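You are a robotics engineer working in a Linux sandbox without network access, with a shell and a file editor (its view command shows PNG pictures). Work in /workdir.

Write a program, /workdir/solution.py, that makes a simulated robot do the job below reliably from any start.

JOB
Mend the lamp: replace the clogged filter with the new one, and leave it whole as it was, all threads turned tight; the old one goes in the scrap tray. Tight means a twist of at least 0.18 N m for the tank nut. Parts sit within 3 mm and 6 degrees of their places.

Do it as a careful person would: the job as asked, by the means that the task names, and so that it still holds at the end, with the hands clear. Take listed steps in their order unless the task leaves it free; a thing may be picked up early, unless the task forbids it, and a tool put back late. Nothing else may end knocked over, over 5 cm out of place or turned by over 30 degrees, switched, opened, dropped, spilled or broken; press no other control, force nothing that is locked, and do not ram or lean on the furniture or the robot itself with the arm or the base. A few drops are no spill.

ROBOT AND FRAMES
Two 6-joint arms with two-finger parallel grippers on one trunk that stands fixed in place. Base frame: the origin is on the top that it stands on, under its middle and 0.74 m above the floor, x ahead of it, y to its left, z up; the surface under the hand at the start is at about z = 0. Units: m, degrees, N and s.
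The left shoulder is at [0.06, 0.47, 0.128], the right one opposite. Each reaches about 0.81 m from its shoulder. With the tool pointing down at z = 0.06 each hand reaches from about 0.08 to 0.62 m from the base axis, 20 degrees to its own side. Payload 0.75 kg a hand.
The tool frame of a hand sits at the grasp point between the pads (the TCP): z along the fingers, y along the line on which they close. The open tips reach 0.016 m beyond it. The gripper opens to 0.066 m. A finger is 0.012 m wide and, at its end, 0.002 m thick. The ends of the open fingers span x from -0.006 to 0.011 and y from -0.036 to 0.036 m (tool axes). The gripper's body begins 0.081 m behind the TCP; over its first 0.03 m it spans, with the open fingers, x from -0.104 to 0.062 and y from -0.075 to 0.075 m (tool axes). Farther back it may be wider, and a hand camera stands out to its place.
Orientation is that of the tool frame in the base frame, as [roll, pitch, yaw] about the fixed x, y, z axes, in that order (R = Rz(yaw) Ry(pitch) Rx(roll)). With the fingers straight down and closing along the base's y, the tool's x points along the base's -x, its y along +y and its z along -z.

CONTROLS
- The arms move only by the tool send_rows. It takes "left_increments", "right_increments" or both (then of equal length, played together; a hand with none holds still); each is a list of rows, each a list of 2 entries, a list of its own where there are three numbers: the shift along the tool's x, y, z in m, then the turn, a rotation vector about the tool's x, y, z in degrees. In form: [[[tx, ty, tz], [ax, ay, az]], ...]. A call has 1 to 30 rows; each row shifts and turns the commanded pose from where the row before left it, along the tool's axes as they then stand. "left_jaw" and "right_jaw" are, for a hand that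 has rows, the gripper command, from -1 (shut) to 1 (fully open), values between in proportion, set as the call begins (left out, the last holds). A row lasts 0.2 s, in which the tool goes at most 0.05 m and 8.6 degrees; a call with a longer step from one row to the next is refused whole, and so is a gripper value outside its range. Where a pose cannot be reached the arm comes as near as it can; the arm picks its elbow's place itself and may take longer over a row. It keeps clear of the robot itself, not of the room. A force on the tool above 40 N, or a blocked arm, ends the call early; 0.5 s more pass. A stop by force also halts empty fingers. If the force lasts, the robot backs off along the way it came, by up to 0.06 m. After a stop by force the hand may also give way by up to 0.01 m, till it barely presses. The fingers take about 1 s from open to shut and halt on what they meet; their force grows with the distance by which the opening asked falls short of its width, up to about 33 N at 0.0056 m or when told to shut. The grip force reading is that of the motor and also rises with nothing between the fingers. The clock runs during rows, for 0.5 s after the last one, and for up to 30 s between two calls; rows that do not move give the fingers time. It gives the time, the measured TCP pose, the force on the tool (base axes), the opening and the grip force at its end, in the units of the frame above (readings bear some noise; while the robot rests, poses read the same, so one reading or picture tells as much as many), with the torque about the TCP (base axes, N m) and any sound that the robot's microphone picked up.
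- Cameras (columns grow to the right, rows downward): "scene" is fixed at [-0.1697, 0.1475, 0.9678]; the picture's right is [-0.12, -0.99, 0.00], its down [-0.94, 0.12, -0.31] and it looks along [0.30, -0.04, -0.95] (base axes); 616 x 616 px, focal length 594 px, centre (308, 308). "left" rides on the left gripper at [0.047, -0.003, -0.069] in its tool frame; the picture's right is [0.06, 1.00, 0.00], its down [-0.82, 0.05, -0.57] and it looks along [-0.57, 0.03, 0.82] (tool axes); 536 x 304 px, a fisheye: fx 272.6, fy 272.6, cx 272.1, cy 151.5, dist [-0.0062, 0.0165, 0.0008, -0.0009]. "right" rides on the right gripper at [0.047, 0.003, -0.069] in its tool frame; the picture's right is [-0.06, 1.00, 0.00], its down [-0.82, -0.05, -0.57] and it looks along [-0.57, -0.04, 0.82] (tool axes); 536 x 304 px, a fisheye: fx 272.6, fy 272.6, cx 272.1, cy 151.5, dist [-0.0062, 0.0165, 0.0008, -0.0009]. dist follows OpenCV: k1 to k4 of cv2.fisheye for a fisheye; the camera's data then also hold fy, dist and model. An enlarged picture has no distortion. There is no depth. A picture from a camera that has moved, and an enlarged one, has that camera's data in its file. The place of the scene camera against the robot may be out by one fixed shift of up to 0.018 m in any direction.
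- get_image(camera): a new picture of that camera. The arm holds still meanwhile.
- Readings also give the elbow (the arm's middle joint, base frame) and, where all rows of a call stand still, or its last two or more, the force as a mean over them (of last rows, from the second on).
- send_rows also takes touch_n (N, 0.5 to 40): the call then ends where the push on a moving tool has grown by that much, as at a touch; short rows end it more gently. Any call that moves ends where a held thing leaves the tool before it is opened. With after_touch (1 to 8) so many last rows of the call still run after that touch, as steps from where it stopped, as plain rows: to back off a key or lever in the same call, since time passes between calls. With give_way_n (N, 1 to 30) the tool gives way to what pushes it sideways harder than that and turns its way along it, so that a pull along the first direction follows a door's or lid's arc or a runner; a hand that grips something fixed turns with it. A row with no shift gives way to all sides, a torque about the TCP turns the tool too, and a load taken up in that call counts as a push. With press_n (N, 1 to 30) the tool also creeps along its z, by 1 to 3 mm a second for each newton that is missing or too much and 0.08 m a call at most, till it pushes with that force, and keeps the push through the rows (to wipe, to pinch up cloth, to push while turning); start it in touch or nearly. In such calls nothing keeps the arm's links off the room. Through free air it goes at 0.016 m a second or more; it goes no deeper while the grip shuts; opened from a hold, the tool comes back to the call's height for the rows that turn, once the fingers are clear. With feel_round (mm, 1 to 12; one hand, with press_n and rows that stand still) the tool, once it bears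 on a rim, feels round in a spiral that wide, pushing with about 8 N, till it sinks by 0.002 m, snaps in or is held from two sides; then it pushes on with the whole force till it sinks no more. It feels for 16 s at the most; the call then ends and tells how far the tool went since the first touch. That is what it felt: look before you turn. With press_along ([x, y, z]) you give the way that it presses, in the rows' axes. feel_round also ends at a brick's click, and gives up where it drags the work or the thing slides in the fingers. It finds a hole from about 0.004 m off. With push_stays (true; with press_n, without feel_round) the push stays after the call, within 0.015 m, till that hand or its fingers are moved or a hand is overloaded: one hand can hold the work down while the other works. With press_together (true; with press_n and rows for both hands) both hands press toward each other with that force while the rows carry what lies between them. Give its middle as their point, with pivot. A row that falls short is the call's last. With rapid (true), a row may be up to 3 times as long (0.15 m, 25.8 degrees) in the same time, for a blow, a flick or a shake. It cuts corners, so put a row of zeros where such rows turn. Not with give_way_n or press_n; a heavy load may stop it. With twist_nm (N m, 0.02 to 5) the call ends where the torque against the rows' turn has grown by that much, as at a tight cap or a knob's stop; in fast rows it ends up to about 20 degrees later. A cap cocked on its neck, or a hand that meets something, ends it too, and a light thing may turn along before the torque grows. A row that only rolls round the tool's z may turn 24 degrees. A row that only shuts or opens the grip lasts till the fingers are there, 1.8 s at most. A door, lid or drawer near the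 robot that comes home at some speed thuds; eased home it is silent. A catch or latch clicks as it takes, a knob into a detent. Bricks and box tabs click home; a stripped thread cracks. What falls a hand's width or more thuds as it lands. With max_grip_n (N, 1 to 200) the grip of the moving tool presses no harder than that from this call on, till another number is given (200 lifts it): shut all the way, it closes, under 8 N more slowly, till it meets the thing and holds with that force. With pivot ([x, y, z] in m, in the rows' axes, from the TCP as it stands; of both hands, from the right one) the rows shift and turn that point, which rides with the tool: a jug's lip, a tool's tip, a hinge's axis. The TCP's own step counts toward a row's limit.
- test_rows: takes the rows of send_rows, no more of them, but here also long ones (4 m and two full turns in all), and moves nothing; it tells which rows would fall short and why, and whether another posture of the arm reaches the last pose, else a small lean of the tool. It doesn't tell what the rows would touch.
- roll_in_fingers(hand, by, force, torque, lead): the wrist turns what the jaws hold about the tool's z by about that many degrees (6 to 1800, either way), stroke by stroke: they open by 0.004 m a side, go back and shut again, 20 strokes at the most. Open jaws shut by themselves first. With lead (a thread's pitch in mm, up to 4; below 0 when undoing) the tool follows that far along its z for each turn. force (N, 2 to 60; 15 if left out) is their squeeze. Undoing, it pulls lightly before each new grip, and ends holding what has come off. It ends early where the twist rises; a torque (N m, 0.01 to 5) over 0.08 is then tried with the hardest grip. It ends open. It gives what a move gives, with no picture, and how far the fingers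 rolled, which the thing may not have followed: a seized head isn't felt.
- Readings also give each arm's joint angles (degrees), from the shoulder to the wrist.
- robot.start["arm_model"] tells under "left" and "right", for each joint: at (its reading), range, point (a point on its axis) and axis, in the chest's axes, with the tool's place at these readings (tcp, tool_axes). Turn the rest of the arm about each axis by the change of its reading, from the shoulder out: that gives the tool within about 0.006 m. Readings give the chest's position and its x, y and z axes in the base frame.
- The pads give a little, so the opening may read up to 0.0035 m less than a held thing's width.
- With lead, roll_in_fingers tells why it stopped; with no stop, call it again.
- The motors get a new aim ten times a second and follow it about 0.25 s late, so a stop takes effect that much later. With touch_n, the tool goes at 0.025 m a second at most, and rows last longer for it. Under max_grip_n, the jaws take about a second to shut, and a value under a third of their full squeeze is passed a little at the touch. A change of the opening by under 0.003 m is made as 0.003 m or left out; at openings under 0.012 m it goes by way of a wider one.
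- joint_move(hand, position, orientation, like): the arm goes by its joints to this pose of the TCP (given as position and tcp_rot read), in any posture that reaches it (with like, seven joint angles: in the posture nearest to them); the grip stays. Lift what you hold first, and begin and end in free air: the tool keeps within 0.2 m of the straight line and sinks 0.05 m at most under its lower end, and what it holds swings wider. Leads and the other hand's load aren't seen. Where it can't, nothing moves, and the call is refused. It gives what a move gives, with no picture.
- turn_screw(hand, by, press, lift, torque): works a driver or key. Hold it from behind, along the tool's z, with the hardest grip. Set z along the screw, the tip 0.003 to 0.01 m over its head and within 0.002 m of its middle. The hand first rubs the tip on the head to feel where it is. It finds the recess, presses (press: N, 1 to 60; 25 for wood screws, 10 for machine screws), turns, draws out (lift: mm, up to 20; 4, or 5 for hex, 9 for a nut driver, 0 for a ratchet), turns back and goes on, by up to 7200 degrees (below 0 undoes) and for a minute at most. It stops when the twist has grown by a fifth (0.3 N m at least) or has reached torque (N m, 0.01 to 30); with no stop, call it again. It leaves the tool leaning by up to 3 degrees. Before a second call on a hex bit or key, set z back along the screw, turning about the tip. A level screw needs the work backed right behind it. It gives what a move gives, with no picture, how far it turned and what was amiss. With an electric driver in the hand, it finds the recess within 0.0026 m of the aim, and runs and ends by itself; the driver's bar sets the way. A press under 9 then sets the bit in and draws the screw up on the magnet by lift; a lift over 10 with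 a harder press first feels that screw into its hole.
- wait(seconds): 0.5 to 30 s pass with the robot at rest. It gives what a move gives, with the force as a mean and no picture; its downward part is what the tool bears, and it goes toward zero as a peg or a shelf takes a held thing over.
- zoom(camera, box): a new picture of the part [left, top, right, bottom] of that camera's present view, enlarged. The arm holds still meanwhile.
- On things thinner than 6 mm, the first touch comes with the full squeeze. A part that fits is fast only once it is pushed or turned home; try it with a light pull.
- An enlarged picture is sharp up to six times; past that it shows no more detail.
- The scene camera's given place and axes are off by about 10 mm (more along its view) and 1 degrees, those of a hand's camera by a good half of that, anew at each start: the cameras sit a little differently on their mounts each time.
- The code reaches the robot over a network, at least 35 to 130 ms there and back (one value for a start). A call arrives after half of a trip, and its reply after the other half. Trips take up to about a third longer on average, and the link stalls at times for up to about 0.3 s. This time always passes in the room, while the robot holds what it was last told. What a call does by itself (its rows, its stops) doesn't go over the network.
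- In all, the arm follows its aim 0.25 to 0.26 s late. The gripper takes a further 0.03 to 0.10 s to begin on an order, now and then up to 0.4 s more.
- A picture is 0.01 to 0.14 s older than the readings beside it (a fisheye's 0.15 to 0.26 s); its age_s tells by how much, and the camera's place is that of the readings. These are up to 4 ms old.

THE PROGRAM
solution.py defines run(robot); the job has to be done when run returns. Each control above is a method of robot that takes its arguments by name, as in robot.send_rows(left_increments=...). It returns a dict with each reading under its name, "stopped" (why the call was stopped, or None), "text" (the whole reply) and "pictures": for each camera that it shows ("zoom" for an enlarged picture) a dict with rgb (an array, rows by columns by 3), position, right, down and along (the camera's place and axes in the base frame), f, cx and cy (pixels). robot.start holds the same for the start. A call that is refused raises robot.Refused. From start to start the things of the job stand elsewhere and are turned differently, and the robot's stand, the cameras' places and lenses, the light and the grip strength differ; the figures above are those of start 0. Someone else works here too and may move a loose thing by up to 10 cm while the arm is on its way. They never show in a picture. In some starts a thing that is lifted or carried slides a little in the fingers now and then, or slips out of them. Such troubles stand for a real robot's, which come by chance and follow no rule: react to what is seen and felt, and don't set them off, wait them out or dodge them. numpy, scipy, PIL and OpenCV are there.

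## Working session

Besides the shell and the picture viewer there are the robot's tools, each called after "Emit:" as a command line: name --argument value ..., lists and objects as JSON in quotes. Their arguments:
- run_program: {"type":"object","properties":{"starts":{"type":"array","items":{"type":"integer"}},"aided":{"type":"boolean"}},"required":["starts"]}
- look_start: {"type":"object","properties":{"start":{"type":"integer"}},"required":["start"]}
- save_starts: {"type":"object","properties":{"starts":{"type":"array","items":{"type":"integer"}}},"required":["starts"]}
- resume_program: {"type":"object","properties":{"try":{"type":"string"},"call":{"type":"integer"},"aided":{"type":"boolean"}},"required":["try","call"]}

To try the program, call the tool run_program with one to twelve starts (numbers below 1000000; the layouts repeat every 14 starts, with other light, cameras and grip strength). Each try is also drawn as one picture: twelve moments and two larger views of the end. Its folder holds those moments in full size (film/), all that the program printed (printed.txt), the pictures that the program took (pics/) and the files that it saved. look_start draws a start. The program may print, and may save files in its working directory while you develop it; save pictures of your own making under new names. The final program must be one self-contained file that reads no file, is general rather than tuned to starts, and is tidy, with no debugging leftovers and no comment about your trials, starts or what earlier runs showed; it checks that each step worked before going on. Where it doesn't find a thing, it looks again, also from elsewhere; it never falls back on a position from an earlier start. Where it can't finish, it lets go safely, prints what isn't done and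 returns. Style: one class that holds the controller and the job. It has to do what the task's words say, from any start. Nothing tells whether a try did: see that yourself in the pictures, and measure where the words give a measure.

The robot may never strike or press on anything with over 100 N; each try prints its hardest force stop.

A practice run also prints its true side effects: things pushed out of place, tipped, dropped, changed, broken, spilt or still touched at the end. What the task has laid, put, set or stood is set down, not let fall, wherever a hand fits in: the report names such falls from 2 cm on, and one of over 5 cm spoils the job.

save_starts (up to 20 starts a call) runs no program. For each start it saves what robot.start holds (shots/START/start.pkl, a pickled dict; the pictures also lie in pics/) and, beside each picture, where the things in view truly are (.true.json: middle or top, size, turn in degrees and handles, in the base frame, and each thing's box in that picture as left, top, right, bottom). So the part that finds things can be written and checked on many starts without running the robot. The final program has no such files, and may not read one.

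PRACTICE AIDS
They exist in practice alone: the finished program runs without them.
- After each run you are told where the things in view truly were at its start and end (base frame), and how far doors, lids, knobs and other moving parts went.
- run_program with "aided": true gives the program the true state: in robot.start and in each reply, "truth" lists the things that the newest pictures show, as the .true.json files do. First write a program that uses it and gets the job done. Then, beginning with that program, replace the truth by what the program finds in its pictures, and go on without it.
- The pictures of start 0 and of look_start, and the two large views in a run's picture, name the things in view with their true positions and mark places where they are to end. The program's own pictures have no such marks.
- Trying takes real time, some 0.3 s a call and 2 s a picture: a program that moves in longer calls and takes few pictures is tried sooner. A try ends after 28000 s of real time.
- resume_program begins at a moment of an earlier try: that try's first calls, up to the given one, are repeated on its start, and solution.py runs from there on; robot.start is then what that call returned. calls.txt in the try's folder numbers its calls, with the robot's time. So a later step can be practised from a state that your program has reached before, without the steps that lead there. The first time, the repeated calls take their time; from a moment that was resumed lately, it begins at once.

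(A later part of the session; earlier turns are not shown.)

```bash
cd /workdir && grep -n "heading" runs/051_start176/log.txt | cut -c1-200; ls runs/051_start176 | grep -i head; cat src/f_hold.py
```

```text
10:57 n8 heading r | 0.57 [195.8  20.5  40.7] t[ 0.4 -0.1] | 0.00 [179.4 -11.4  71.9] t[-26.4 -50.8] 242.53 0.27
156:351 n78 heading r | 0.58 [195.3  16.8  40.5] t[ 0.4 -0.1] | 0.00 [179.5 -15.5  71.6] t[-25.4 -51.3] 243.64 0.3
411:771 n245 heading r | 0.61 [ 173.5 -259.5   12.3] t[ 0.2 -0.2] | 0.00 [ 189.7 -227.4   43.5] t[25.6 51.3] 63.47 0.33
462:861 n274 heading r | 0.56 [194.9  17.5  40.5] t[ 0.4 -0.1] | 0.00 [210.9  49.8  71.5] t[25.2 51.4] 63.87 0.41
478:902 n281 heading r | 0.55 [195.9  17.1  40.5] t[ 0.4 -0. ] | 0.00 [180.9  49.7  71.7] t[-24.2  51.9] 115.04 0.35
497:955 n287 heading r | 0.61 [195.3  15.6  40.6] t[ 0.4 -0.1] | 0.00 [160.5  24.2  72. ] t[-55.6  13.7] 166.17 0.42
517:1014 n292 heading r | 0.55 [194.5  15.5  40.3] t[ 0.4 -0.1] | 0.00 [165.8  -5.9  71.6] t[-46.1 -34. ] 216.42 0.45
536:1065 n299 heading r | 0.57 [193.9  14.3  40.5] t[ 0.4 -0.1] | 0.00 [179.1 -18.5  71.6] t[-23.9 -52.1] 245.4 0.31
704:1431 n385 heading r | 0.54 [193.    7.9  40.3] t[ 0.4 -0.1] | 0.00 [174.4 -22.8  71.5] t[-30.  -48.8] 238.4 0.27
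727:1496 n391 heading r | 0.54 [194.9  20.   40.5] t[ 0.4 -0.1] | 0.00 [183.9 -14.3  71.6] t[-17.8 -54.5] 251.88 0.37
749:1543 n402 heading r | 0.54 [195.5  20.9  40.6] t[ 0.4 -0.2] | 0.00 [179.9 -11.5  71.7] t[-25.2 -51.5] 243.93 0.32
n008_heading.jpg
n078_heading.jpg
n245_heading.jpg
n274_heading.jpg
n281_heading.jpg
n287_heading.jpg
n292_heading.jpg
n299_heading.jpg
n385_heading.jpg
n391_heading.jpg
n402_heading.jpg
    def in_hand(self, hand):
        """Where the part that the hand holds is now."""
        (position, axes), load = self.pose(hand), self.held[hand]
        narrowed = min(0, (self.opening(hand) + 0.0012) / PARTS[load.name].width - 1) * ("filter" in load.name)
        squash = np.eye(3) + narrowed * axes @ np.diag([-0.2, 1, 0]) @ axes.T
        return solid(PARTS[load.name].shape, position + axes @ load.base, axes @ load.axis, squash)

    def grasp(self, hand, name, body):
        piece = PARTS[name]
        self.set_jaw(hand, 0, piece.force)
        if not -0.007 < self.opening(hand) - piece.width < 0.003:
            raise Setback(f"the fingers missed the {name}")
        position, axes = self.pose(hand)
        self.held[hand] = SimpleNamespace(name=name, width=self.opening(hand), yaw=yaw_of(axes), taken_at=position[2],
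                                          base=(body.base - position) @ axes * [1, 0, 1], axis=body.axis @ axes)

    def check_hold(self, hand, view=None):
        """Measure how the part lies between the fingers, where it may have swivelled; returns it."""
        guess, (position, axes), load = self.in_hand(hand), self.pose(hand), self.held[hand]
        view = view or self.look_at(hand, [guess], 0.008)
        body, pads = locate(view, guess, (0.002, 0.002, 3)), position + axes[:, 2] * (TIP - 0.005)
        for swivel in (0, -10, 10, -20, 20, -30, 30) if body.score < 0.5 else ():
            turn = rot(axes[:, 1] * np.radians(swivel))
            found = locate(view, moved(guess, pads + turn @ (guess.base - pads), turn @ guess.axis), (0.004, 0.004, 8))
            body = found if found.score > body.score + 0.04 else body
        self.note("hold", hand, view, [body], (body.base - guess.base) * 1000)
        if body.score > 0.3:
            load.base, load.axis = (body.base - position) @ axes, body.axis @ axes
        return moved(self.in_hand(hand), self.in_hand(hand).base, score=body.score)

    def release(self, hand):
        load, self.held[hand] = self.held[hand], None
        self.turned[load.name] += yaw_of(self.pose(hand)[1]) - load.yaw
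        self.set_jaw(hand, min(PARTS[load.name].width + 0.016, FULL_OPENING))

    def carry_pose(self, hand, base, yaw):
        """The tool pose at which the held part stands on this point, as upright as the hand can hold it."""
        load, axes = self.held[hand], pointing_down(yaw)
        righting = rotvec(swing(axes @ load.axis, UP))
        tilt = max(np.linalg.norm(righting) - np.radians(SLANT), 0)
        axes = rot(righting - unit(righting) * tilt) @ axes
        return base + UP * PARTS[load.name].shape[0, 0] * np.sin(tilt) - axes @ load.base, axes

    def room_at(self, hand, pose, ignore):
        """How much room, up to what is plenty, the hand has at a pose; far below zero out of its reach."""
        return min(self.clearance(hand, *pose, ignore), 0.02) if self.reaches(hand, *pose) else -1

    def best_yaw(self, hand, pose_at, ignore, wish=180):
        """The yaw whose pose leaves the hand most room, as near to the wished one as may be."""
        return max([*range(90, 271, 15), np.clip(wish, 90, 270)],
                   key=lambda yaw: self.room_at(hand, pose_at(yaw), ignore) - abs(yaw - wish) * 2e-5)

    # ---- on the table

    def room_at_rims(self, name, position, axes):
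        """How far the fingertips, opened round a part, stay from the edges of the boards and the tray."""
        tips = [position + axes @ (x, side * (PARTS[name].width / 2 + 0.012), TIP)
                for x in (-0.006, 0.011) for side in (1, -1)]
        return min([inset(rim, tip) * np.sign(inset(rim, np.mean(tips, 0))) - 0.012
                    for rim in self.rims for tip in tips if tip[2] < 0.04], default=1)

    def best_grip(self, hand, name):
        """How to take a loose part (the part, yaw and slant): with room, not in a way that has just
        failed, and else as plainly as may be."""
        def merit(grip):
            (_, yaw, slant), pose = grip, self.grip_pose(name, *grip)
            room = min(self.room_at(hand, pose, name), self.room_at_rims(name, *pose) + 0.01)
            failures = sum(abs(pose[1][:, 1] @ closing) > 0.8 for closing in self.balked)
            return room - 0.006 * failures - abs(yaw - 180) * 2e-5 - abs(slant) * 7e-4
        body = self.loose[name]
        bodies = [body, flipped(body)] if lies(body) and name in REVERSIBLE else [body]
        grips = [(body, yaw, 0) for body in bodies for yaw in range(90, 271, 15)]
        grips += [(body, yaw, slant) for body in bodies for yaw in range(45, 316, 15) for slant in (-30, 30)]
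        for grip in sorted(grips, key=merit, reverse=True):
            if merit(grip) > -0.06 and self.permitted(hand, *self.grip_pose(name, *grip)):
                return grip
        raise Setback(f"the {hand} hand has no room at the {name}")

    def pick_up(self, hand, name, grip):
        self.balked.append(self.grip_pose(name, *grip)[1][:, 1])
        self.grasp(hand, name, self.reach_for(hand, name, *grip))
        self.balked.clear()
        body = self.loose.pop(name)
        self.spots[hand, name] = np.r_[middle_of(body)[:2], lowest(body)]
        self.move(hand, self.pose(hand)[0] + 0.025 * UP)
        self.check_hold(hand)

    def best_spot(self, hands, name, grid, usable):
        """The usable cell that leaves most room round a part, of those that these hands reach."""
        piece = PARTS[name]
        room = cv2.distanceTransform(usable.astype(np.uint8), cv2.DIST_L2, 5)[::3, ::3] * CELL - piece.shape[0, 0]
        spots, room = grid[::3, ::3][room > 0], room[room > 0]
        others = {other: middle_of(body)[:2] for other, body in self.loose.items() if other != name}
        apart = np.array(list(others.values()) or [grid[usable].mean(0)[:2]])
        poses = {yaw: self.grip_pose(name, solid(piece.shape, np.zeros(3)), yaw) for yaw in range(90, 271, 45)}
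        merits = []
        for spot, margin in zip(spots, room):
            gaps = [np.linalg.norm(spot[:2] - at) - piece.spread - PARTS[other].spread for other, at in others.items()]
            gaps.append(max(self.clearance(hands[0], spot + position, axes, name) - 0.01 - abs(yaw - 180) * 1e-4
                            for yaw, (position, axes) in poses.items()))
            merits.append(min(margin, *gaps, 0.016) + 0.05 * min(np.linalg.norm(apart - spot[:2], axis=1).min(), 0.12))
        for k in np.argsort(merits)[::-1]:
            if merits[k] > -0.004 and all(self.gets_to(hand, name, spots[k]) for hand in hands):
                return spots[k]
        return None

    def free_spot(self, hand, name):
        """A place for a part on the hand's own board."""
        grid = table_grid(self.stand[hand][2] + BOARD_TOP)
        for lookout in ("board", "below", "beside"):
            self.go_lookout(hand, lookout)
            for mat in patches(self.snap(hand), "red", grid[0, 0, 2]):
                if mat.sum() * CELL ** 2 > BOARD_AREA and grid[mat][:, 1].mean() * SIDE[hand] > 0:
                    spot = self.best_spot([hand], name, grid, mat)
                    if spot is not None:
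                        return spot
        return self.shared_spot(hand, name)

    def shared_spot(self, hand, name):
        """A place for a part on the bare table, where both hands can get at it."""
        grid = table_grid(self.stand[hand][2])
        for seer in sorted(SIDE, key=lambda side: SIDE[side] * self.stand[hand][1]):
            self.withdraw(OTHER[seer])
            self.go_lookout(seer, "middle")
            lamp = self.see_lamp(seer)
            if lamp:
                view = self.snap(seer)
                view.eye = view.eye + self.stand[hand] - lamp.base
                covered = sum(patches(view, "red", grid[0, 0, 2] + BOARD_TOP), np.zeros(grid.shape[:2], np.uint8))
                bare = in_sight(view, grid) & (cv2.dilate(covered, np.ones((25, 25), np.uint8)) == 0)
                bare &= grid[..., 0] > 2 * TRUNK_RADIUS
                bare[bare] = ~hides(moved(lamp, self.stand[hand]), view.eye, grid[bare])
                spot = self.best_spot([hand, OTHER[hand]], name, grid, bare)
                self.note("shared", seer, view, [solid(PARTS[name].shape, spot)] if spot is not None else [])
                if spot is not None:
                    return spot
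        raise Setback(f"no free place for the {name} is to be seen")

    def lower(self, hand, position, axes):
        """Lower the load until it stands, which is expected near this pose.  A light touch well
        above it is only the friction of the joints."""
        for touch, beyond in ((5, 0.016), (5, 0.016), (15, 0.003), (30, 0.001)):
            stopped = self.glide(hand, position - beyond * UP, axes, 0.003, touch_n=touch)
            self.note("touch", hand, None, [], (self.pose(hand)[0][2] - position[2]) * 1000)
            if not stopped or self.pose(hand)[0][2] < position[2] + 0.006:
                return
        raise Setback(f"something is in the way of the {self.held[hand].name}")

    def set_down(self, hand, spot, yaw=None):
        """Lower the held part until it stands, let go and rise."""
        name = self.held[hand].name
        yaw = yaw or self.best_yaw(hand, lambda heading: self.carry_pose(hand, spot, heading), name)
        if spot[1] * SIDE[hand] < 0.1:
            self.withdraw(OTHER[hand])
        position, axes = self.carry_pose(hand, spot, yaw)
        self.travel(hand, position + 0.022 * UP, axes)
        self.check_hold(hand)
        self.lower(hand, *self.carry_pose(hand, spot, yaw))
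        self.loose[name] = solid(PARTS[name].shape, self.in_hand(hand).base)
        self.release(hand)
        self.move(hand, self.pose(hand)[0] + (PARTS[name].height - PARTS[name].tips + 0.025) * UP, stride=0.012)
        body = self.recognise(hand, name, self.loose[name], (0.004, 0.005))
        if not body:
            raise Setback(f"the {name} does not stand where it was put")
        self.loose[name] = body

    def find_tray(self):
        """Look round for the scrap tray; a sighting counts once a look from close by bears it out."""
        for lookout in sorted(LOOKOUTS, key=lambda other: other != "ahead"):
            for hand in SIDE:
                self.withdraw(OTHER[hand])
                self.set_jaw(hand, FULL_OPENING)
                self.go_lookout(hand, lookout)
                tray = tray_in(self.snap(hand), self.stand[hand][2], 0.8)
                self.note("tray", hand, None, [], lookout, tray.middle * 1000 if tray else "none")
                if tray:
                    with suppress(Setback):
                        return self.measure_tray("left" if tray.middle[1] > 0 else "right", tray)
        raise Setback("the scrap tray is not to be seen")

    def measure_tray(self, hand, known):
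        """Measure the scrap tray near its known place: from behind it or, past a load, from beside it."""
        self.withdraw(OTHER[hand])
        for back, aside in ((0.05, 0.17), (0.04, 0.11), (0.09, 0.17), (0.01, 0.17)):
            offset = (-back, aside * SIDE[hand], 0.24) if self.held[hand] else (-back - 0.02, 0, 0.22)
            self.travel(hand, known.middle + offset, pointing_down(180))
            tray = tray_in(self.snap(hand), self.stand[hand][2], 0.65)
            self.note("tray", hand, None, [], back, tray.middle * 1000 if tray else "none")
            if tray and np.linalg.norm(tray.middle - known.middle) < 0.12:
                return tray
        raise Setback("the scrap tray is not where it was")

    # ---- on the rod

    def post(self, watcher, bearing):
        """The pose from which a hand watches the rod; bearing turns it from the side to the front."""
        yaw = SIDE[watcher] * (90 - bearing)
        out = rot(UP * np.radians(yaw))[:, 0]
        return self.stand[watcher] + 0.14 * UP + 0.17 * out, pointing_down(yaw, 45)

    def bearings(self, watcher):
        """Two bearings, 35 degrees apart, at which the watching hand has room; the sideways one last."""
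        def merit(bearing):
            return min(self.clearance(watcher, *self.post(watcher, b), "lamp") for b in (bearing, bearing + 35))
        first = max(range(0, -36, -5), key=lambda bearing: min(merit(bearing), 0.03))
        return sorted((first, first + 35), key=abs, reverse=True)

    def start_watch(self, watcher, bearing):
        """Post the watching hand, and let it measure the lamp at rest."""
        worker = OTHER[watcher]
        if (self.pose(worker)[0] - self.stand[worker])[1] * SIDE[watcher] > 0.04:
            self.withdraw(worker)
        self.travel(watcher, *self.post(watcher, bearing))
        self.rest = self.see_lamp(watcher) or next(iter(self.scan(watcher, "lamp")), None)
        if not self.rest or np.linalg.norm(self.rest.base - self.stand[watcher]) > 0.06:
            raise Setback("the lamp is not to be seen from the side")

    def expect(self, height, spread):
        """Begin to follow the held part's misfit: its sideways offset from the rod, its height on
        the lamp and its tilt against the rod."""
        self.misfit = np.array([0, 0, height, 0, 0])
        self.doubt = np.diag([spread] * 3 + [np.radians(2)] * 2) ** 2

    def weigh(self, view, rod, body, across, deep, lean):
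        """Take what a picture shows into the misfit.  It may be off so far across and along the
        line of sight (m), and in the part's lean (degrees)."""
        height = (body.base - rod.base) @ rod.axis
        seen = np.r_[(body.base - along(rod, height))[:2], height, (body.axis - rod.axis)[:2]]
< truncated lines 251-257 >
... [rod, body], seen[:3] * 1000, np.degrees(seen[3:]))

    def carried(self, before, after):
        """Take a move of the held part into the misfit."""
        self.misfit = self.misfit + np.r_[after.base - before.base, (after.axis - before.axis)[:2]]

    def search_spread(self):
        return float(np.clip(np.sqrt(self.doubt.diagonal()[:3].max()), 0.002, 0.01))

    def glance(self, hand):
        """Let the working hand's camera measure the misfit, past its load; returns whether it could."""
        before, spread = self.in_hand(hand), self.search_spread()
        lamp = solid(stack(self.on_rod, self.held[hand].name), before.base - self.misfit[:3])
        view = self.look_at(hand, [lamp, before], 0.004 + spread)
        body = self.check_hold(hand, view)
        self.carried(before, body)
        lamp = locate(view, lamp, (spread, spread, 0.03), [body])
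        if lamp.score < 0.4 or body.score < 0.3:
            self.note("lost", hand, view, [lamp, body])
            return False
        self.weigh(view, lamp, body, 0.0005, 0.0012, 0.5)
        return True

    def watch(self, hand, touching):
        """Measure the misfit with both cameras; returns how far the lamp has been lifted.  While
        the part touches the rod, a lean of the lamp counts as the part's own."""
        name, rest = self.held[hand].name, self.rest
        glanced = name != "tank" and self.glance(hand)
        lamp = solid(stack(self.on_rod, name), rest.base, rest.axis)
        body = moved(self.in_hand(hand), along(rest, self.misfit[2]) + np.r_[self.misfit[:2], 0],
                     unit(rest.axis + np.r_[self.misfit[3:], 0]))
        for spread in (self.search_spread(), 0.012):
            view = self.look_at(OTHER[hand], [lamp, body], 0.004 + 2 * spread)
            found = locate(view, body, (spread, spread, 3))
            if found.score > 0.3 or glanced:
                break
        lamp = relocate(view, lamp, (0.002, 0.002, 1.5), [found])
        if lamp.score < 0.25 or found.score < 0.25 and not glanced:
            self.note("lost", OTHER[hand], view, [lamp, found])
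            raise Setback(f"the {name} and the lamp are not seen as expected")
        lifted = (lamp.base - rest.base) @ rest.axis
        self.rest = moved(rest, lamp.base - lifted * rest.axis) if touching else lamp
        stray = np.cross(found.base - lamp.base - (body.base - rest.base), unit(found.base - view.eye))
        if found.score > 0.25 and not (glanced and ("filter" in name or np.linalg.norm(stray) > 0.003)):
            self.weigh(view, moved(lamp, lamp.base, self.rest.axis, lamp.score), found, 0.0002, 0.005, 0.4)
        self.note("misfit", hand, None, [], self.misfit[:3] * 1000, np.degrees(self.misfit[3:]), (lamp.base - rest.base) * 1000)
        return lifted

    def steer(self, hand, height, play=0.0005):
        """Move the held part so as to undo its misfit and bring it within play of this height."""
        load, before, (position, axes) = self.held[hand], self.in_hand(hand), self.pose(hand)
        shift = np.array([0, 0, height]) - self.misfit[:3]
        turn = swing(before.axis, unit(before.axis - np.r_[self.misfit[3:], 0]))
        goal = before.base + shift + turn @ (position - before.base), turn @ axes
        self.nudge(hand, *goal, play, load.base[2] - PARTS[load.name].entry)
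        self.reckon(hand, before)

    def reckon(self, hand, before):
        """Take a move of the arm, as it is read, into the misfit."""
        after = self.in_hand(hand)
        self.carried(before, after)
        drift = 0.0003 + 0.04 * np.linalg.norm(after.base - before.base)
        self.doubt = self.doubt + np.diag([drift, drift, 3 * drift] + [np.radians(0.4)] * 2) ** 2

    def off_centre(self, hand):
        """How far the mouth of the held part's bore is beside the rod."""
        return np.linalg.norm(self.misfit[:2] + PARTS[self.held[hand].name].entry * self.misfit[3:])

    def tilt(self):
        """How far (degrees) the held part leans against the rod."""
        return np.degrees(np.linalg.norm(self.misfit[3:]))

    def centre(self, hand, height, tolerance):
        """Hold the part upright over the rod, near this height; returns how far off it was."""
        offsets = []
        for attempt in range(12):
            self.watch(hand, False)
            offsets.append(self.off_centre(hand))
            at_height = abs(self.misfit[2] - height) < 0.0035
            if offsets[-1] < tolerance * (1 + attempt / 8) and at_height and self.tilt() < 1.5:
                return offsets[0]
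            self.steer(hand, height, 0.003)
        raise Setback(f"the {self.held[hand].name} cannot be centred over the rod")

    def thread_on(self, hand, mouth):
        """Lower the centred part past the height where it meets the rod; returns whether the rod
        has gone into its bore."""
        for _ in range(3):
            before = self.in_hand(hand)
            self.sink(hand, self.misfit[2] - mouth + 0.0035)
            self.reckon(hand, before)
            self.watch(hand, True)
            if self.misfit[2] < mouth - 0.0016 and self.tilt() < 5:
                return True
            if self.off_centre(hand) > 0.0015 or self.tilt() >= 5:
                break
        self.steer(hand, mouth + 0.008)
        return False

    def slide_up(self, hand):
        """Draw the held part off the rod, in steps that keep it in line."""
        for _ in range(16):
            lifted = self.watch(hand, True)
            if self.misfit[2] > ROD_TOP + 0.006:
                return
            self.steer(hand, self.misfit[2] + (-lifted if lifted > 0.003 else 0.018))
        raise Setback(f"the {self.held[hand].name} sticks on the rod")

    def slide_down(self, hand, seat):
        """Lead the held part down the rod to this height, in steps that keep it in line."""
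        step, stalls = 0.01, 0
        while self.misfit[2] > seat + 0.001:
            before = self.misfit[2]
            goal = max(before - step, seat - 0.002)
            self.steer(hand, goal)
            self.watch(hand, True)
            stalled = before - self.misfit[2] < 0.4 * (before - goal)
            step, stalls = (0.006, stalls + 1) if stalled else (min(step + 0.005, 0.018), 0)
            if stalls == 2 and self.misfit[2] > seat + 0.002 + max(TIP - self.held[hand].base[2], 0):
                raise Setback(f"the {self.held[hand].name} does not go down the rod")
            if stalls == 2:
                return

    def lamp_yaw(self, hand, name, wish=180):
        return self.best_yaw(hand, lambda yaw: self.grip_pose(name, self.seated(name), yaw), "lamp", wish)

    def take_off(self, hand, name):
        self.find_lamp(hand)
        if "tank" in self.on_rod and name not in self.as_found:
            heading = self.measure_heading(hand, self.seated("tank"))
            self.as_found[name] = SimpleNamespace(hand=hand, base=self.stand[hand], heading=heading)
        self.start_watch(OTHER[hand], self.bearings(OTHER[hand])[-1])
        if name == "nut":
            self.unscrew(hand)
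        else:
            self.grasp(hand, name, self.reach_for(hand, name, self.seated(name), self.lamp_yaw(hand, name)))
            self.expect(self.on_rod[name], 0.001)
        self.slide_up(hand)
        del self.on_rod[name]
        self.check_hold(hand)

    def put_on(self, hand, yaw):
        """Thread the held part onto the rod and lead it down to where it rests."""
        name, watcher = self.held[hand].name, OTHER[hand]
        piece, (oblique, sideways) = PARTS[name], self.bearings(watcher)
        self.start_watch(watcher, oblique)
        self.travel(hand, *self.carry_pose(hand, self.stand[hand] + CLEAR * UP, yaw))
        self.check_hold(hand)
        self.expect(CLEAR, 0.01)
        mouth = ROD_TOP - piece.entry
        self.centre(hand, ROD_TOP + 0.012, 0.002)
        self.centre(hand, mouth + 0.006, 0.0008)
        for bearing in (sideways, oblique) * 3:
            self.start_watch(watcher, bearing)
            if self.centre(hand, mouth + 0.006, 0.0005) < 0.002 and self.thread_on(hand, mouth):
                self.slide_down(hand, piece.seat + THREAD * (name == "nut"))
                return
        raise Setback(f"the {name} does not go onto the rod")

    def measure_heading(self, hand, tank):
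        """Which way the tank's reflector faces, from the view that shows it most clearly."""
        sightings = []
        for yaw in (180, 180 - 60 * SIDE[hand], 180 + 60 * SIDE[hand]):
            axes = pointing_down(yaw)
            pose = along(tank, 0.15) + 0.022 * axes[:, 0], axes
            if self.reaches(hand, *pose) and self.clearance(hand, *pose, "lamp") > -0.01:
                self.travel(hand, *pose)
            view = self.look_at(hand, [tank], 0.02)
            tank = locate(view, tank, (0.003, 0.003, 2))
            sightings.append(heading_in(view, tank))
            self.note("heading", hand, view, [tank, reflector(tank, sightings[-1][0])], *sightings[-1])
            if sightings[-1][1] > 0.19:
                break
        return max(sightings, key=lambda sighting: sighting[1])[0]

    def height_on_rod(self, watcher, name):
        """How high on the rod the watching hand sees this part, or None where it is not there."""
        piece, rest = PARTS[name], self.rest
        lamp = solid(stack(self.on_rod, name), rest.base, rest.axis)
        guesses = [solid(piece.shape, along(rest, height), rest.axis)
                   for height in np.arange(piece.seat, ROD_TOP - piece.entry + 0.004, 0.006)]
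        view = self.look_at(watcher, [lamp, guesses[0], guesses[-1]], 0.012)
        body = max((locate(view, guess, (0.003, 0.002, 1.5)) for guess in guesses), key=lambda found: found.score)
        lamp = locate(view, lamp, (0.003, 0.002, 1.5), [body])
        height = (body.base - lamp.base) @ lamp.axis
        self.note("sits", watcher, view, [lamp, body], height * 1000, colour_share(view, body, piece.colour))
        seen = body.score > 0.55 or body.score > 0.35 and colour_share(view, body, piece.colour) > 0.25
        threaded = np.linalg.norm(body.base - along(lamp, height)) < 0.005 and height > piece.seat - 0.002
        return height if seen and threaded and lamp.score > 0.3 else None

    def settle(self, name):
        """Note where a part is that has left the fingers: on the rod, or else near where it fell."""
        (hand, body), seat = self.let_go[name], PARTS[name].seat
        height, watcher = None, OTHER[hand]
        if np.linalg.norm((body.base - self.stand[hand])[:2]) < 0.06:
            for bearing in self.bearings(watcher)[::-1]:
                self.start_watch(watcher, bearing)
                height = self.height_on_rod(watcher, name)
                if height:
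                    break
        if height is None:
            self.loose[name] = solid(body.shape, np.r_[body.base[:2], self.stand[hand][2] + BOARD_TOP / 2])
        else:
            self.on_rod[name] = height if height > seat + 0.002 else seat
        del self.let_go[name]

    # ---- the nut

    def stroke(self, hand, nut, degrees):
        """Grip the nut, hold the lamp down by it and turn; returns whether the nut resisted."""
        self.grasp(hand, "nut", nut)
        relaxed = self.bear_down(hand, 0.25)
        stopped = self.roll(hand, degrees, 13, twist_nm=0.13)
        if degrees > 0 and not stopped:
            self.drag.append(self.twist(hand))
        self.note("stroke", hand, None, [], self.on_rod["nut"] * 1000, self.twist(hand))
        self.ease_off(hand, relaxed)
        return bool(stopped)

    def regrip(self, hand, nut, yaw):
        """Let go of the nut and stand ready for the next stroke."""
        self.release(hand)
        self.roll(hand, yaw_of(self.pose(hand)[1]) - yaw, 23)
        return self.home_in(hand, "nut", nut, yaw)

    def nut_gap(self):
        return self.on_rod["nut"] - PARTS["nut"].seat

    def comes_off(self, hand):
        """Try with a light pull whether the gripped nut has left its thread.  The strokes may have
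        shifted the lamp, so the watching hand first finds it anew."""
        self.rest = moved(self.rest, (self.see_lamp(OTHER[hand]) or self.rest).base)
        self.expect(self.on_rod["nut"], 0.001)
        self.watch(hand, True)
        height = self.misfit[2]
        self.steer(hand, height + 0.005)
        lifted = self.watch(hand, True)
        if self.misfit[2] > height + 0.0015 and lifted < 0.002:
            return True
        self.steer(hand, height - lifted)
        return False

    def unscrew(self, hand):
        """Undo the nut until it lifts off its thread; ends holding it."""
        nut, resisted = self.reach_for(hand, "nut", self.seated("nut"), STROKE[0]), True
        for _ in range(36):
            if resisted and self.nut_gap() < 0.002:
                self.grasp(hand, "nut", nut)
                relaxed = self.bear_down_with(hand, 14)
                self.roll(hand, -30, 5)
                self.ease_off(hand, relaxed)
                resisted = False
            else:
                resisted = self.stroke(hand, nut, STROKE[0] - STROKE[1])
            if self.nut_gap() > THREAD - 0.0018 and self.comes_off(hand):
                return
            nut = self.regrip(hand, nut, STROKE[0])
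        raise Setback("the nut does not come off")

    def run_down(self, hand, nut):
        """Run the nut down its thread to just above the tank; returns it, with the fingers open."""
        gaps = [self.nut_gap()]
        while len(gaps) < 7 or gaps[-7] - gaps[-1] > 0.0008:
            resisted = self.stroke(hand, nut, STROKE[1] - STROKE[0])
            nut = self.regrip(hand, nut, STROKE[1])
            gaps.append(self.nut_gap())
            if gaps[-1] < (0.002 if resisted else 0.0005):
                return nut
        self.take_off(hand, "nut")
        raise Setback("the nut does not run down its thread")

    def tighten(self, hand, nut):
        """A slow stroke that feels for the tank, and from there holds the lamp down and turns the nut
        tight; returns whether it is.  What the wrist needs to turn the loose nut does not count."""
        self.grasp(hand, "nut", nut)
        drag, relaxed, twists = np.median(self.drag), self.bear_down(hand, 0.25), [0.0]
        while twists[-1] < SNUG and len(twists) < 18:
            self.roll(hand, 7)
            twists.append(self.twist(hand) - drag)
        if twists[-1] >= SNUG:
            self.bear_down_with(hand, 16)
            for _ in range(15):
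                self.roll(hand, 2)
                twists.append(self.twist(hand) - drag)
                if np.mean(twists[-2:]) > TIGHT:
                    break
            self.check_hold(hand)
        self.note("tighten", hand, None, [], drag, (self.held[hand].base[2] - TIP) * 1000, np.array(twists[-14:]) * 100)
        self.ease_off(hand, relaxed)
        fingers_clear_of_tank = self.held[hand].base[2] > TIP + 0.0015
        return np.mean(twists[-2:]) > TIGHT and fingers_clear_of_tank
```

View /workdir/runs/051_start164/film.png

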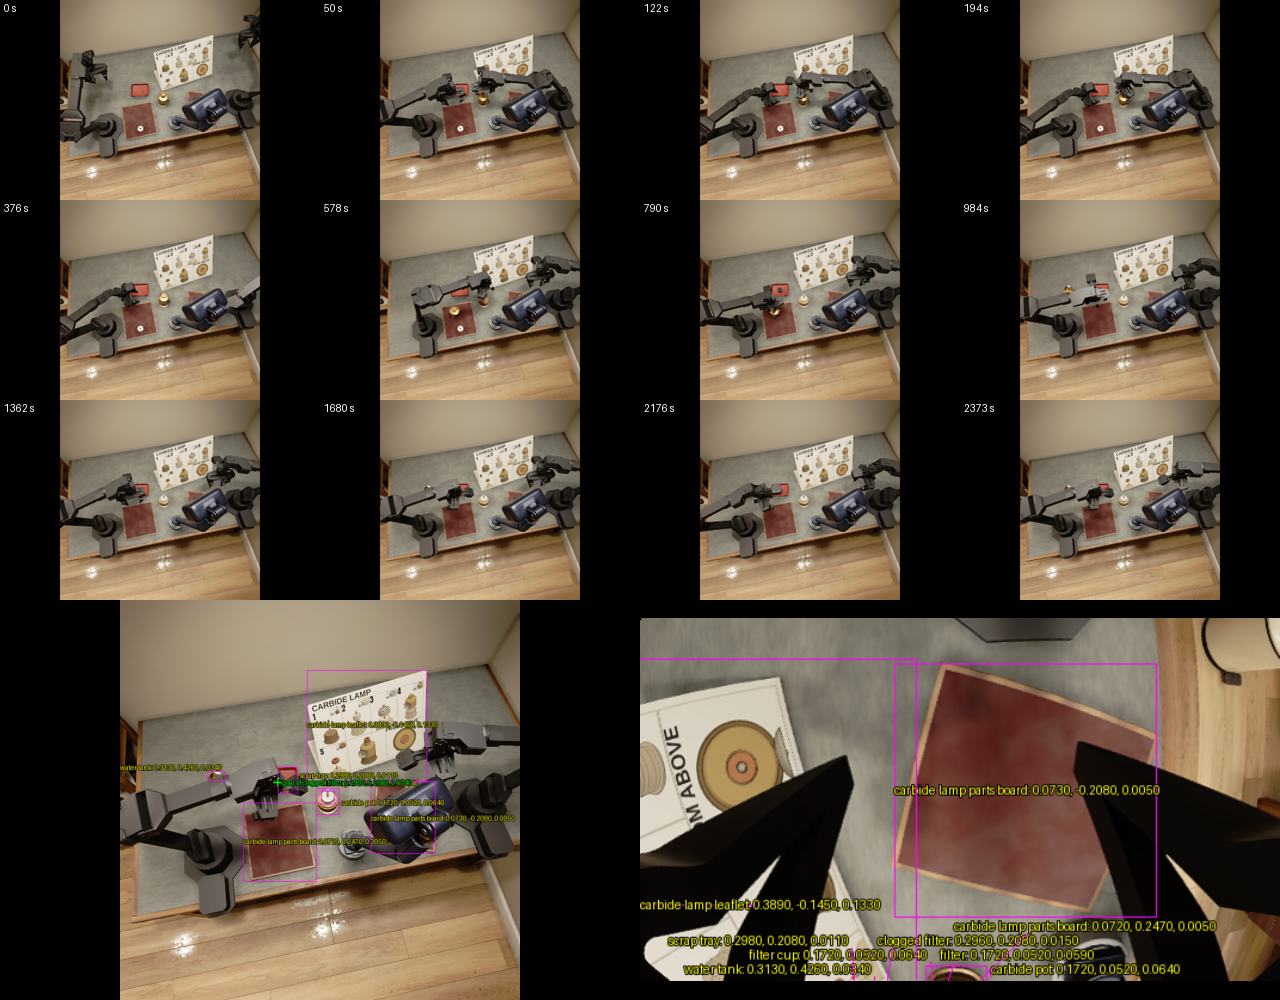

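```bash
cd /workdir && cat runs/051_start164/printed.txt; ls runs/051_start164 | grep snap; cat t_main.py t_res.py; cat src/d_ctl.py
```

```text
Setback: the tank slipped out of the fingers.
Setback: the tank is not to be seen.
Setback: the tank is not to be seen.
Setback: the tank is not to be seen.
Setback: the tank is not to be seen.
Setback: the tank is not to be seen.
Not done: put the tank back; turn the tank as it was; screw the nut on tight; stand the lamp as it was.
snap_1058_recover.pkl
snap_337__nut_off.pkl
snap_395_tank_off.pkl
snap_41_the_lamp.pkl
snap_459__cup_off.pkl
snap_50_w_filter.pkl
snap_530_rap_tray.pkl
snap_608_ilter_on.pkl
snap_695_cup_back.pkl
snap_725_recover.pkl
snap_812_recover.pkl
snap_892_recover.pkl
snap_977_recover.pkl
def run(robot):
    b=restore(robot,'/workdir/runs/049_start164/snap_413_recover.pkl')
    def f():
        b.recover();print('Setback? put',b.persist(b.put_aside,'nut'))
    go(robot,b,f)

import glob
def auto_restore(robot,pattern):
    t=robot.start['t'];best=None
    for f in glob.glob(pattern):
        d=f.rsplit('/',1)[0];n=int(f.rsplit('/',1)[1].split('_')[1])
        tt=float(open(d+'/calls.txt').read().split('\n')[n-1].split()[1])
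        if best is None or abs(tt-t)<best[0]: best=(abs(tt-t),f)
    print('restore',best);return restore(robot,best[1])
# ----------------------------------------------------------------------------------- the job

class LampMender:
    """The controller of both arms and the job that they do."""

    def __init__(self, robot):
        self.robot = robot
        self.state = dict(robot.start)
        chest = np.array(self.state["chest position"])
        self.chain = {hand: arm_chain(self.state["arm_model"][hand], chest) for hand in SIDE}
        self.lean = {hand: np.zeros(3) for hand in SIDE}  # the error in the tool's attitude as it is read
        self.command = {hand: self.joints(hand) for hand in SIDE}
        self.settled = True
        self.lens, self.mount = {}, {}
        for hand in SIDE:
            view = self.lens[hand] = make_view(self.state["pictures"][hand])
            position, axes = self.pose(hand)
            self.mount[hand] = (view.eye - position) @ axes, view.axes @ axes
        self.lamp = None  # as it was last seen from above
        self.rest = None  # the same, as the watching hand sees it
        self.stand = {hand: np.zeros(3) for hand in SIDE}  # its place, as each arm reads it
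        self.as_found = {}  # its place and heading before the nut and the tank came off
        self.on_rod = {name: PARTS[name].seat for name in ("old filter", "cup", "tank", "nut")}
        self.held = {hand: None for hand in SIDE}
        self.loose = {}  # the parts on the table
        self.let_go = {}  # the parts that have left the fingers and have not been seen since
        self.spots = {}  # where a hand can stand its part in a setback
        self.turned = dict.fromkeys(PARTS, 0.0)  # how far the hands have turned each part
        self.rims = []  # the edges of boards and tray near the part that is to be taken
        self.balked = []  # the closing directions of the grips that have just failed
        self.misfit = self.doubt = None  # of the held part against the rod, with its covariance
        self.drag = [0.05]  # the twists that it took to turn the loose nut

    # ---- readings and motion

    def call(self, control, **arguments):
        reply = getattr(self.robot, control)(**arguments)
        self.state.update(reply)
        for hand, load in self.held.items():
            if load and self.opening(hand) < load.width - 0.006:
                self.let_go[load.name], self.held[hand] = (hand, self.in_hand(hand)), None
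                self.on_rod.pop(load.name, None)
                raise Setback(f"the {load.name} slipped out of the fingers")
        return reply

    def read_pose(self, hand):
        angles = self.state[f"{hand}_tcp_rot"]
        return (np.array(self.state[f"{hand}_position"]),
                Rotation.from_euler("xyz", angles, degrees=True).as_matrix())

    def arm_plane(self, hand, position):
        """The turn about the vertical from straight ahead to where the arm points."""
        out = position - self.chain[hand].points[0]
        return rot(UP * np.arctan2(out[1], out[0]))

    def levelling(self, hand, position):
        """The turn from the tool's axes as they are read to its true ones."""
        return rot(self.arm_plane(hand, position) @ self.lean[hand])

    def pose(self, hand):
        position, axes = self.read_pose(hand)
        return position, self.levelling(hand, position) @ axes

    def opening(self, hand):
        return self.state[f"{hand}_grip_width"]

    def joints(self, hand):
        """The joint angles that agree with the tool pose as it is read."""
        read = np.radians(np.array(self.state[f"{hand}_joint angles"])[JOINTS])
        exact = inverse(self.chain[hand], *self.read_pose(hand), read)
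        return read if exact is None else exact

    def send(self, hand, rows, **options):
        """Play rows; returns why they were stopped, or None."""
        self.settled = False
        for first in range(0, len(rows), 30):
            reply = self.call("send_rows", **{f"{hand}_increments": rows[first:first + 30]}, **options)
            if reply["stopped"]:
                return reply["stopped"]
        return None

    def play(self, hand, commands, **options):
        """Lead the commanded pose through these joint angles."""
        poses = [forward(self.chain[hand], q)[:2] for q in [self.command[hand], *commands]]
        self.command[hand] = commands[-1].copy()
        return self.send(hand, [row for a, b in zip(poses, poses[1:]) for row in rows_between(a, b)], **options)

    def path(self, hand, position, axes, stride=0.025):
        """Joint angles along the straight way to a pose, or None where it is out of reach."""
        chain, (start, start_axes) = self.chain[hand], self.read_pose(hand)
        turn = rotvec(start_axes.T @ self.levelling(hand, position).T @ axes)
        count = int(max(np.linalg.norm(position - start) / stride, np.degrees(np.linalg.norm(turn)) / 7)) + 1
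        path = [self.joints(hand)]
        for share in np.arange(1, count + 1) / count:
            q = inverse(chain, start + (position - start) * share, start_axes @ rot(turn * share), path[-1])
            if q is None or (q < chain.limits[:, 0]).any() or (q > chain.limits[:, 1]).any():
                return None
            path.append(q)
        return path

    def follow(self, hand, path, **options):
        """Move along joint angles, with each command set ahead by the joint's friction."""
        chain, aim, commands = self.chain[hand], self.command[hand].copy(), []
        reached, direction = path[0], np.zeros(6)
        for q in path[1:]:
            moves = np.abs(q - reached) > np.radians([0.04, 0.12, 0.06, 0.03, 0.03, 0.15])
            lag = joint_lag(chain, q, q - reached)
            if len(path) > 2 and moves[1] and abs(reached[1] - lag[1] - aim[1]) > np.radians(0.7):
                commands.append(np.r_[aim[0], reached[1] - lag[1], aim[2:]])
            direction = np.where(moves, np.sign(q - reached), direction)
            aim, reached = np.where(moves, q - lag, aim), np.where(moves, q, reached)
            commands.append(aim)
        stopped = self.play(hand, commands, **options)
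        now = self.joints(hand)
        if stopped:
            at = self.read_pose(hand)[0]
            self.command[hand] = min(commands, key=lambda q: np.linalg.norm(forward(chain, q)[0] - at)).copy()
            return stopped
        held = np.clip(aim, now - joint_lag(chain, now, -np.ones(6)), now - joint_lag(chain, now, np.ones(6)))
        slid = (np.abs(now - path[0]) > np.radians(0.3)) & (direction != 0)
        self.command[hand] = aim + 0.75 * (np.where(slid, now - joint_lag(chain, now, direction), held) - aim)
        return None

    def reaches(self, hand, position, axes):
        """Whether the hand gets to a pose from where it is, with a little to spare."""
        out = unit(position - self.chain[hand].points[1])
        return self.path(hand, position + 0.012 * out, axes, 0.06) is not None

    def permitted(self, hand, position, axes):
        """Whether the robot, which keeps clear of itself, would take the hand to a pose."""
        start, turn, _ = forward(self.chain[hand], self.command[hand])
        spin = rotvec(turn.T @ self.levelling(hand, position).T @ axes)
        rows = [[((position - start) @ turn).tolist(), np.degrees(spin).tolist()]]
        return "fall short" not in self.call("test_rows", **{f"{hand}_increments": rows})["text"]

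    def clearance(self, hand, position, axes, ignore=None):
        """How far the hand at this pose stays from the robot, the lamp and the loose parts."""
        points = position + HULL @ axes.T
        things = [(np.zeros(3), TRUNK_RADIUS, 1.0)]
        things += [(chain.points[0], SHOULDER_RADIUS, 0.2) for chain in self.chain.values()]
        if ignore != "lamp":
            things += [(self.stand[hand], POT[0, 0], 0.07),
                       (self.stand[hand], 0.05 if "tank" in self.on_rod else 0.02, ROD_TOP)]
        things += [(body.base, PARTS[name].spread, body.base[2] + PARTS[name].height)
                   for name, body in self.loose.items() if name != ignore]
        gaps = [np.where(points[:, 2] < top + 0.012, np.linalg.norm((points - base)[:, :2], axis=1) - radius, 1)
                for base, radius, top in things]
        return min(np.min(gaps), np.min(np.where(points[:, 1] < 0.08, FRONT - points[:, 0], 1)))

    def glide(self, hand, position, axes=None, stride=0.025, **options):
        path = self.path(hand, np.array(position, float), self.pose(hand)[1] if axes is None else axes, stride)
        if path is None:
            raise Setback(f"the {hand} hand cannot reach {np.round(position, 2)}")
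        return self.follow(hand, path, **options)

    def move(self, hand, position, axes=None, stride=0.025):
        """A straight move that nothing is expected to stop."""
        stopped = self.glide(hand, position, axes, stride)
        if stopped:
            raise Setback(f"the {hand} arm was stopped: {stopped}")

    def miss(self, hand, position, axes):
        """How far the tool is from a pose: sideways and in height (m), and in turn (degrees)."""
        at, turn = self.pose(hand)
        return (np.linalg.norm((position - at)[:2]), abs(position[2] - at[2]),
                np.degrees(np.linalg.norm(rotvec(turn.T @ axes))))

    def nudge(self, hand, position, axes, play, beyond=0.0):
        """One correction towards a pose, by the finest joints that can make it well enough for the
        point so far beyond the TCP.  The height may stay off by play, since the shoulder's friction
        makes small steps coarse."""
        (at, turn), q = self.pose(hand), self.joints(hand)
        lever = np.eye(6)
        lever[:3, 3:] = np.cross(turn[:, 2] * beyond, np.eye(3))
        lever /= np.r_[0.0002, 0.0002, play, np.radians([1.1, 1.1, 1.1])][:, None]
        error = lever @ np.r_[position - at, rotvec(axes @ turn.T)]
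        jacobian = lever @ forward(self.chain[hand], q)[2]
        if np.linalg.norm(position - at) < 0.008:
            for joints in ([3, 4, 5], [2, 3, 4, 5], [0, 2, 3, 4, 5]):
                step = np.zeros(6)
                step[joints] = np.linalg.lstsq(jacobian[:, joints], error, rcond=None)[0]
                if np.abs(error - jacobian @ step).max() < 1 and np.abs(step).max() < 0.1:
                    self.follow(hand, [q, q + step])
                    return
        self.move(hand, position, axes, 0.006)

    def sink(self, hand, depth):
        """Lower the tool by the shoulder alone, which at the rod's height does not lead it astray."""
        q = self.joints(hand)
        step = np.eye(6)[1] * -depth / forward(self.chain[hand], q)[2][2, 1]
        self.follow(hand, list(np.linspace(q, q + step, int(depth / 0.003) + 3)))

    def safe_height(self, hand):
        """The height of the tool at which hand and load clear the lamp."""
        load = self.held[hand]
        return CLEAR + TIP + (PARTS[load.name].tips + 0.02 * lies(self.in_hand(hand)) if load else 0)

    def stretch(self, hand, position, axes, stride):
        """Move to a place on the way; where the arm is too short for it, the tool leans outward."""
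        hinge = unit(np.cross(position - self.chain[hand].points[0], UP))
        for lean in (0, 4, 8, 15):
            leaning = rot(hinge * np.radians(lean)) @ axes
            if self.path(hand, position, leaning, 0.06):
                break
        self.move(hand, position, leaning, stride)

    def rise_clear(self, hand):
        position, axes = self.pose(hand)
        if position[2] < self.safe_height(hand):
            self.stretch(hand, np.r_[position[:2], self.safe_height(hand) + 0.002], axes, 0.012)

    def travel(self, hand, position, axes):
        """Go to a pose by way of the safe height."""
        position, (at, turn), height = np.array(position, float), self.pose(hand), self.safe_height(hand)
        if np.linalg.norm((position - at)[:2]) > 0.03 or angle(turn[:, 2], axes[:, 2]) > 45:
            if at[2] < height - 0.004:
                self.stretch(hand, np.r_[at[:2], height], turn, 0.025)
            if abs(yaw_of(axes) - yaw_of(turn)) > 150:
                self.stretch(hand, np.r_[(at + position)[:2] / 2, max(height, at[2])], pointing_down(180), 0.035)
            if position[2] < height - 0.004:
                self.stretch(hand, np.r_[position[:2], height], axes, 0.035)
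        self.move(hand, position, axes, 0.035)

    def roll(self, hand, degrees, step=20, **options):
        """Turn the tool about its own axis."""
        count = int(abs(degrees) / step) + 1
        chain, before = self.chain[hand], self.joints(hand)[5]
        stopped = self.send(hand, [[[0, 0, 0], [0, 0, degrees / count]]] * count, **options)
        now = self.joints(hand)
        self.command[hand][5] = now[5] - joint_lag(chain, now, np.full(6, now[5] - before))[5]
        return stopped

    def bear_down(self, hand, effort):
        """Push the tool down with shoulder and elbow, by some 15 N for an effort of one.
        Returns the commands of these joints that take the push away again."""
        chain, q, command = self.chain[hand], self.joints(hand), self.command[hand].copy()
        down = -np.sign(forward(chain, q)[2][2, 1:3])
        relaxed = command[1:3].copy()
        command[1:3] = q[1:3] - joint_lag(chain, q, np.r_[0, down, 0, 0, 0])[1:3]
        command[1:3] += effort * np.radians([0.9, 1.3]) * down
        self.play(hand, [command])
        return relaxed

    def bear_down_with(self, hand, newtons):
        """Push the tool down until the force reads this much; returns as bear_down does."""
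        relaxed = self.bear_down(hand, 0.4)
        for _ in range(6):
            missing = newtons - self.state[f"{hand}_force"][2]
            if missing < 2:
                break
            down = -np.sign(forward(self.chain[hand], self.joints(hand))[2][2, 1:3])
            command = self.command[hand].copy()
            command[1:3] += min(missing / 22, 0.45) * np.radians([0.9, 1.3]) * down
            self.play(hand, [command])
        return relaxed

    def twist(self, hand):
        """The torque with which the wrist turns clockwise."""
        return -np.array(self.state[f"{hand}_torque"]) @ self.read_pose(hand)[1][:, 2]

    def ease_off(self, hand, relaxed):
        """End the push and the wrist's twist."""
        command = self.command[hand].copy()
        command[1:3], command[5] = relaxed, self.joints(hand)[5]
        self.play(hand, [command])

    def set_jaw(self, hand, opening, force=200):
        jaw = float(np.clip(2 * opening / FULL_OPENING - 1, -1, 1))
        self.send(hand, [[[0, 0, 0], [0, 0, 0]]], **{f"{hand}_jaw": jaw}, max_grip_n=force)

    # ---- looking

    def snap(self, camera, box=None):
        """A picture, or the enlarged box, taken once the arms are at rest."""
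        if not self.settled:
            self.call("wait", seconds=0.5)
            self.settled = True
        if box is None:
            view = make_view(self.call("get_image", camera=camera)["pictures"][camera])
        else:
            view = make_view(self.call("zoom", camera=camera, box=box)["pictures"]["zoom"])
        if camera in SIDE:
            self.put_on_hand(view, camera)
            if box is None and self.held[camera]:
                mask_solid(view, self.in_hand(camera))
            mask_fingers(view, self.opening(camera), *self.pose(camera))
        return view

    def put_on_hand(self, view, hand):
        (position, axes), (eye, turn) = self.pose(hand), self.mount[hand]
        view.eye, view.axes = position + axes @ eye, turn @ axes.T

    def look_at(self, hand, bodies, margin):
        """An enlarged picture of these solids and of the margin (m) around them."""
        lens = self.lens[hand]
        self.put_on_hand(lens, hand)
        size = np.array(lens.free.shape[::-1])
        points = np.vstack([outline(body, lens.eye, 0.006)[0] for body in bodies])
        pixels = np.clip(project(lens, points), 0, size)
        spare = lens.focal * margin / np.linalg.norm(points - lens.eye, axis=1).mean()
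        half = int(np.clip(np.ptp(pixels, axis=0).max() / 2 + spare, 40, size[1] / 2))
        u, v = np.clip((pixels.min(0) + pixels.max(0)) / 2, half, size - half).astype(int).tolist()
        return self.snap(hand, [u - half, v - half, u + half, v + half])

    def calibrate(self, hand):
        """Find where the hand's camera really sits from the look of its own fingers."""
        views, openings = [], []
        width, height = self.lens[hand].free.shape[::-1]
        for opening in (0.02, 0.045, FULL_OPENING):
            self.set_jaw(hand, opening)
            views.append(self.snap(hand, [width // 2 - 130, 10, width // 2 + 130, 270]))
            views[-1].eye, views[-1].axes = self.mount[hand]
            openings.append(self.opening(hand))
        met = fit_mount(views, openings)
        if met > 0.7:
            self.mount[hand] = views[0].eye, views[0].axes
        return met
```

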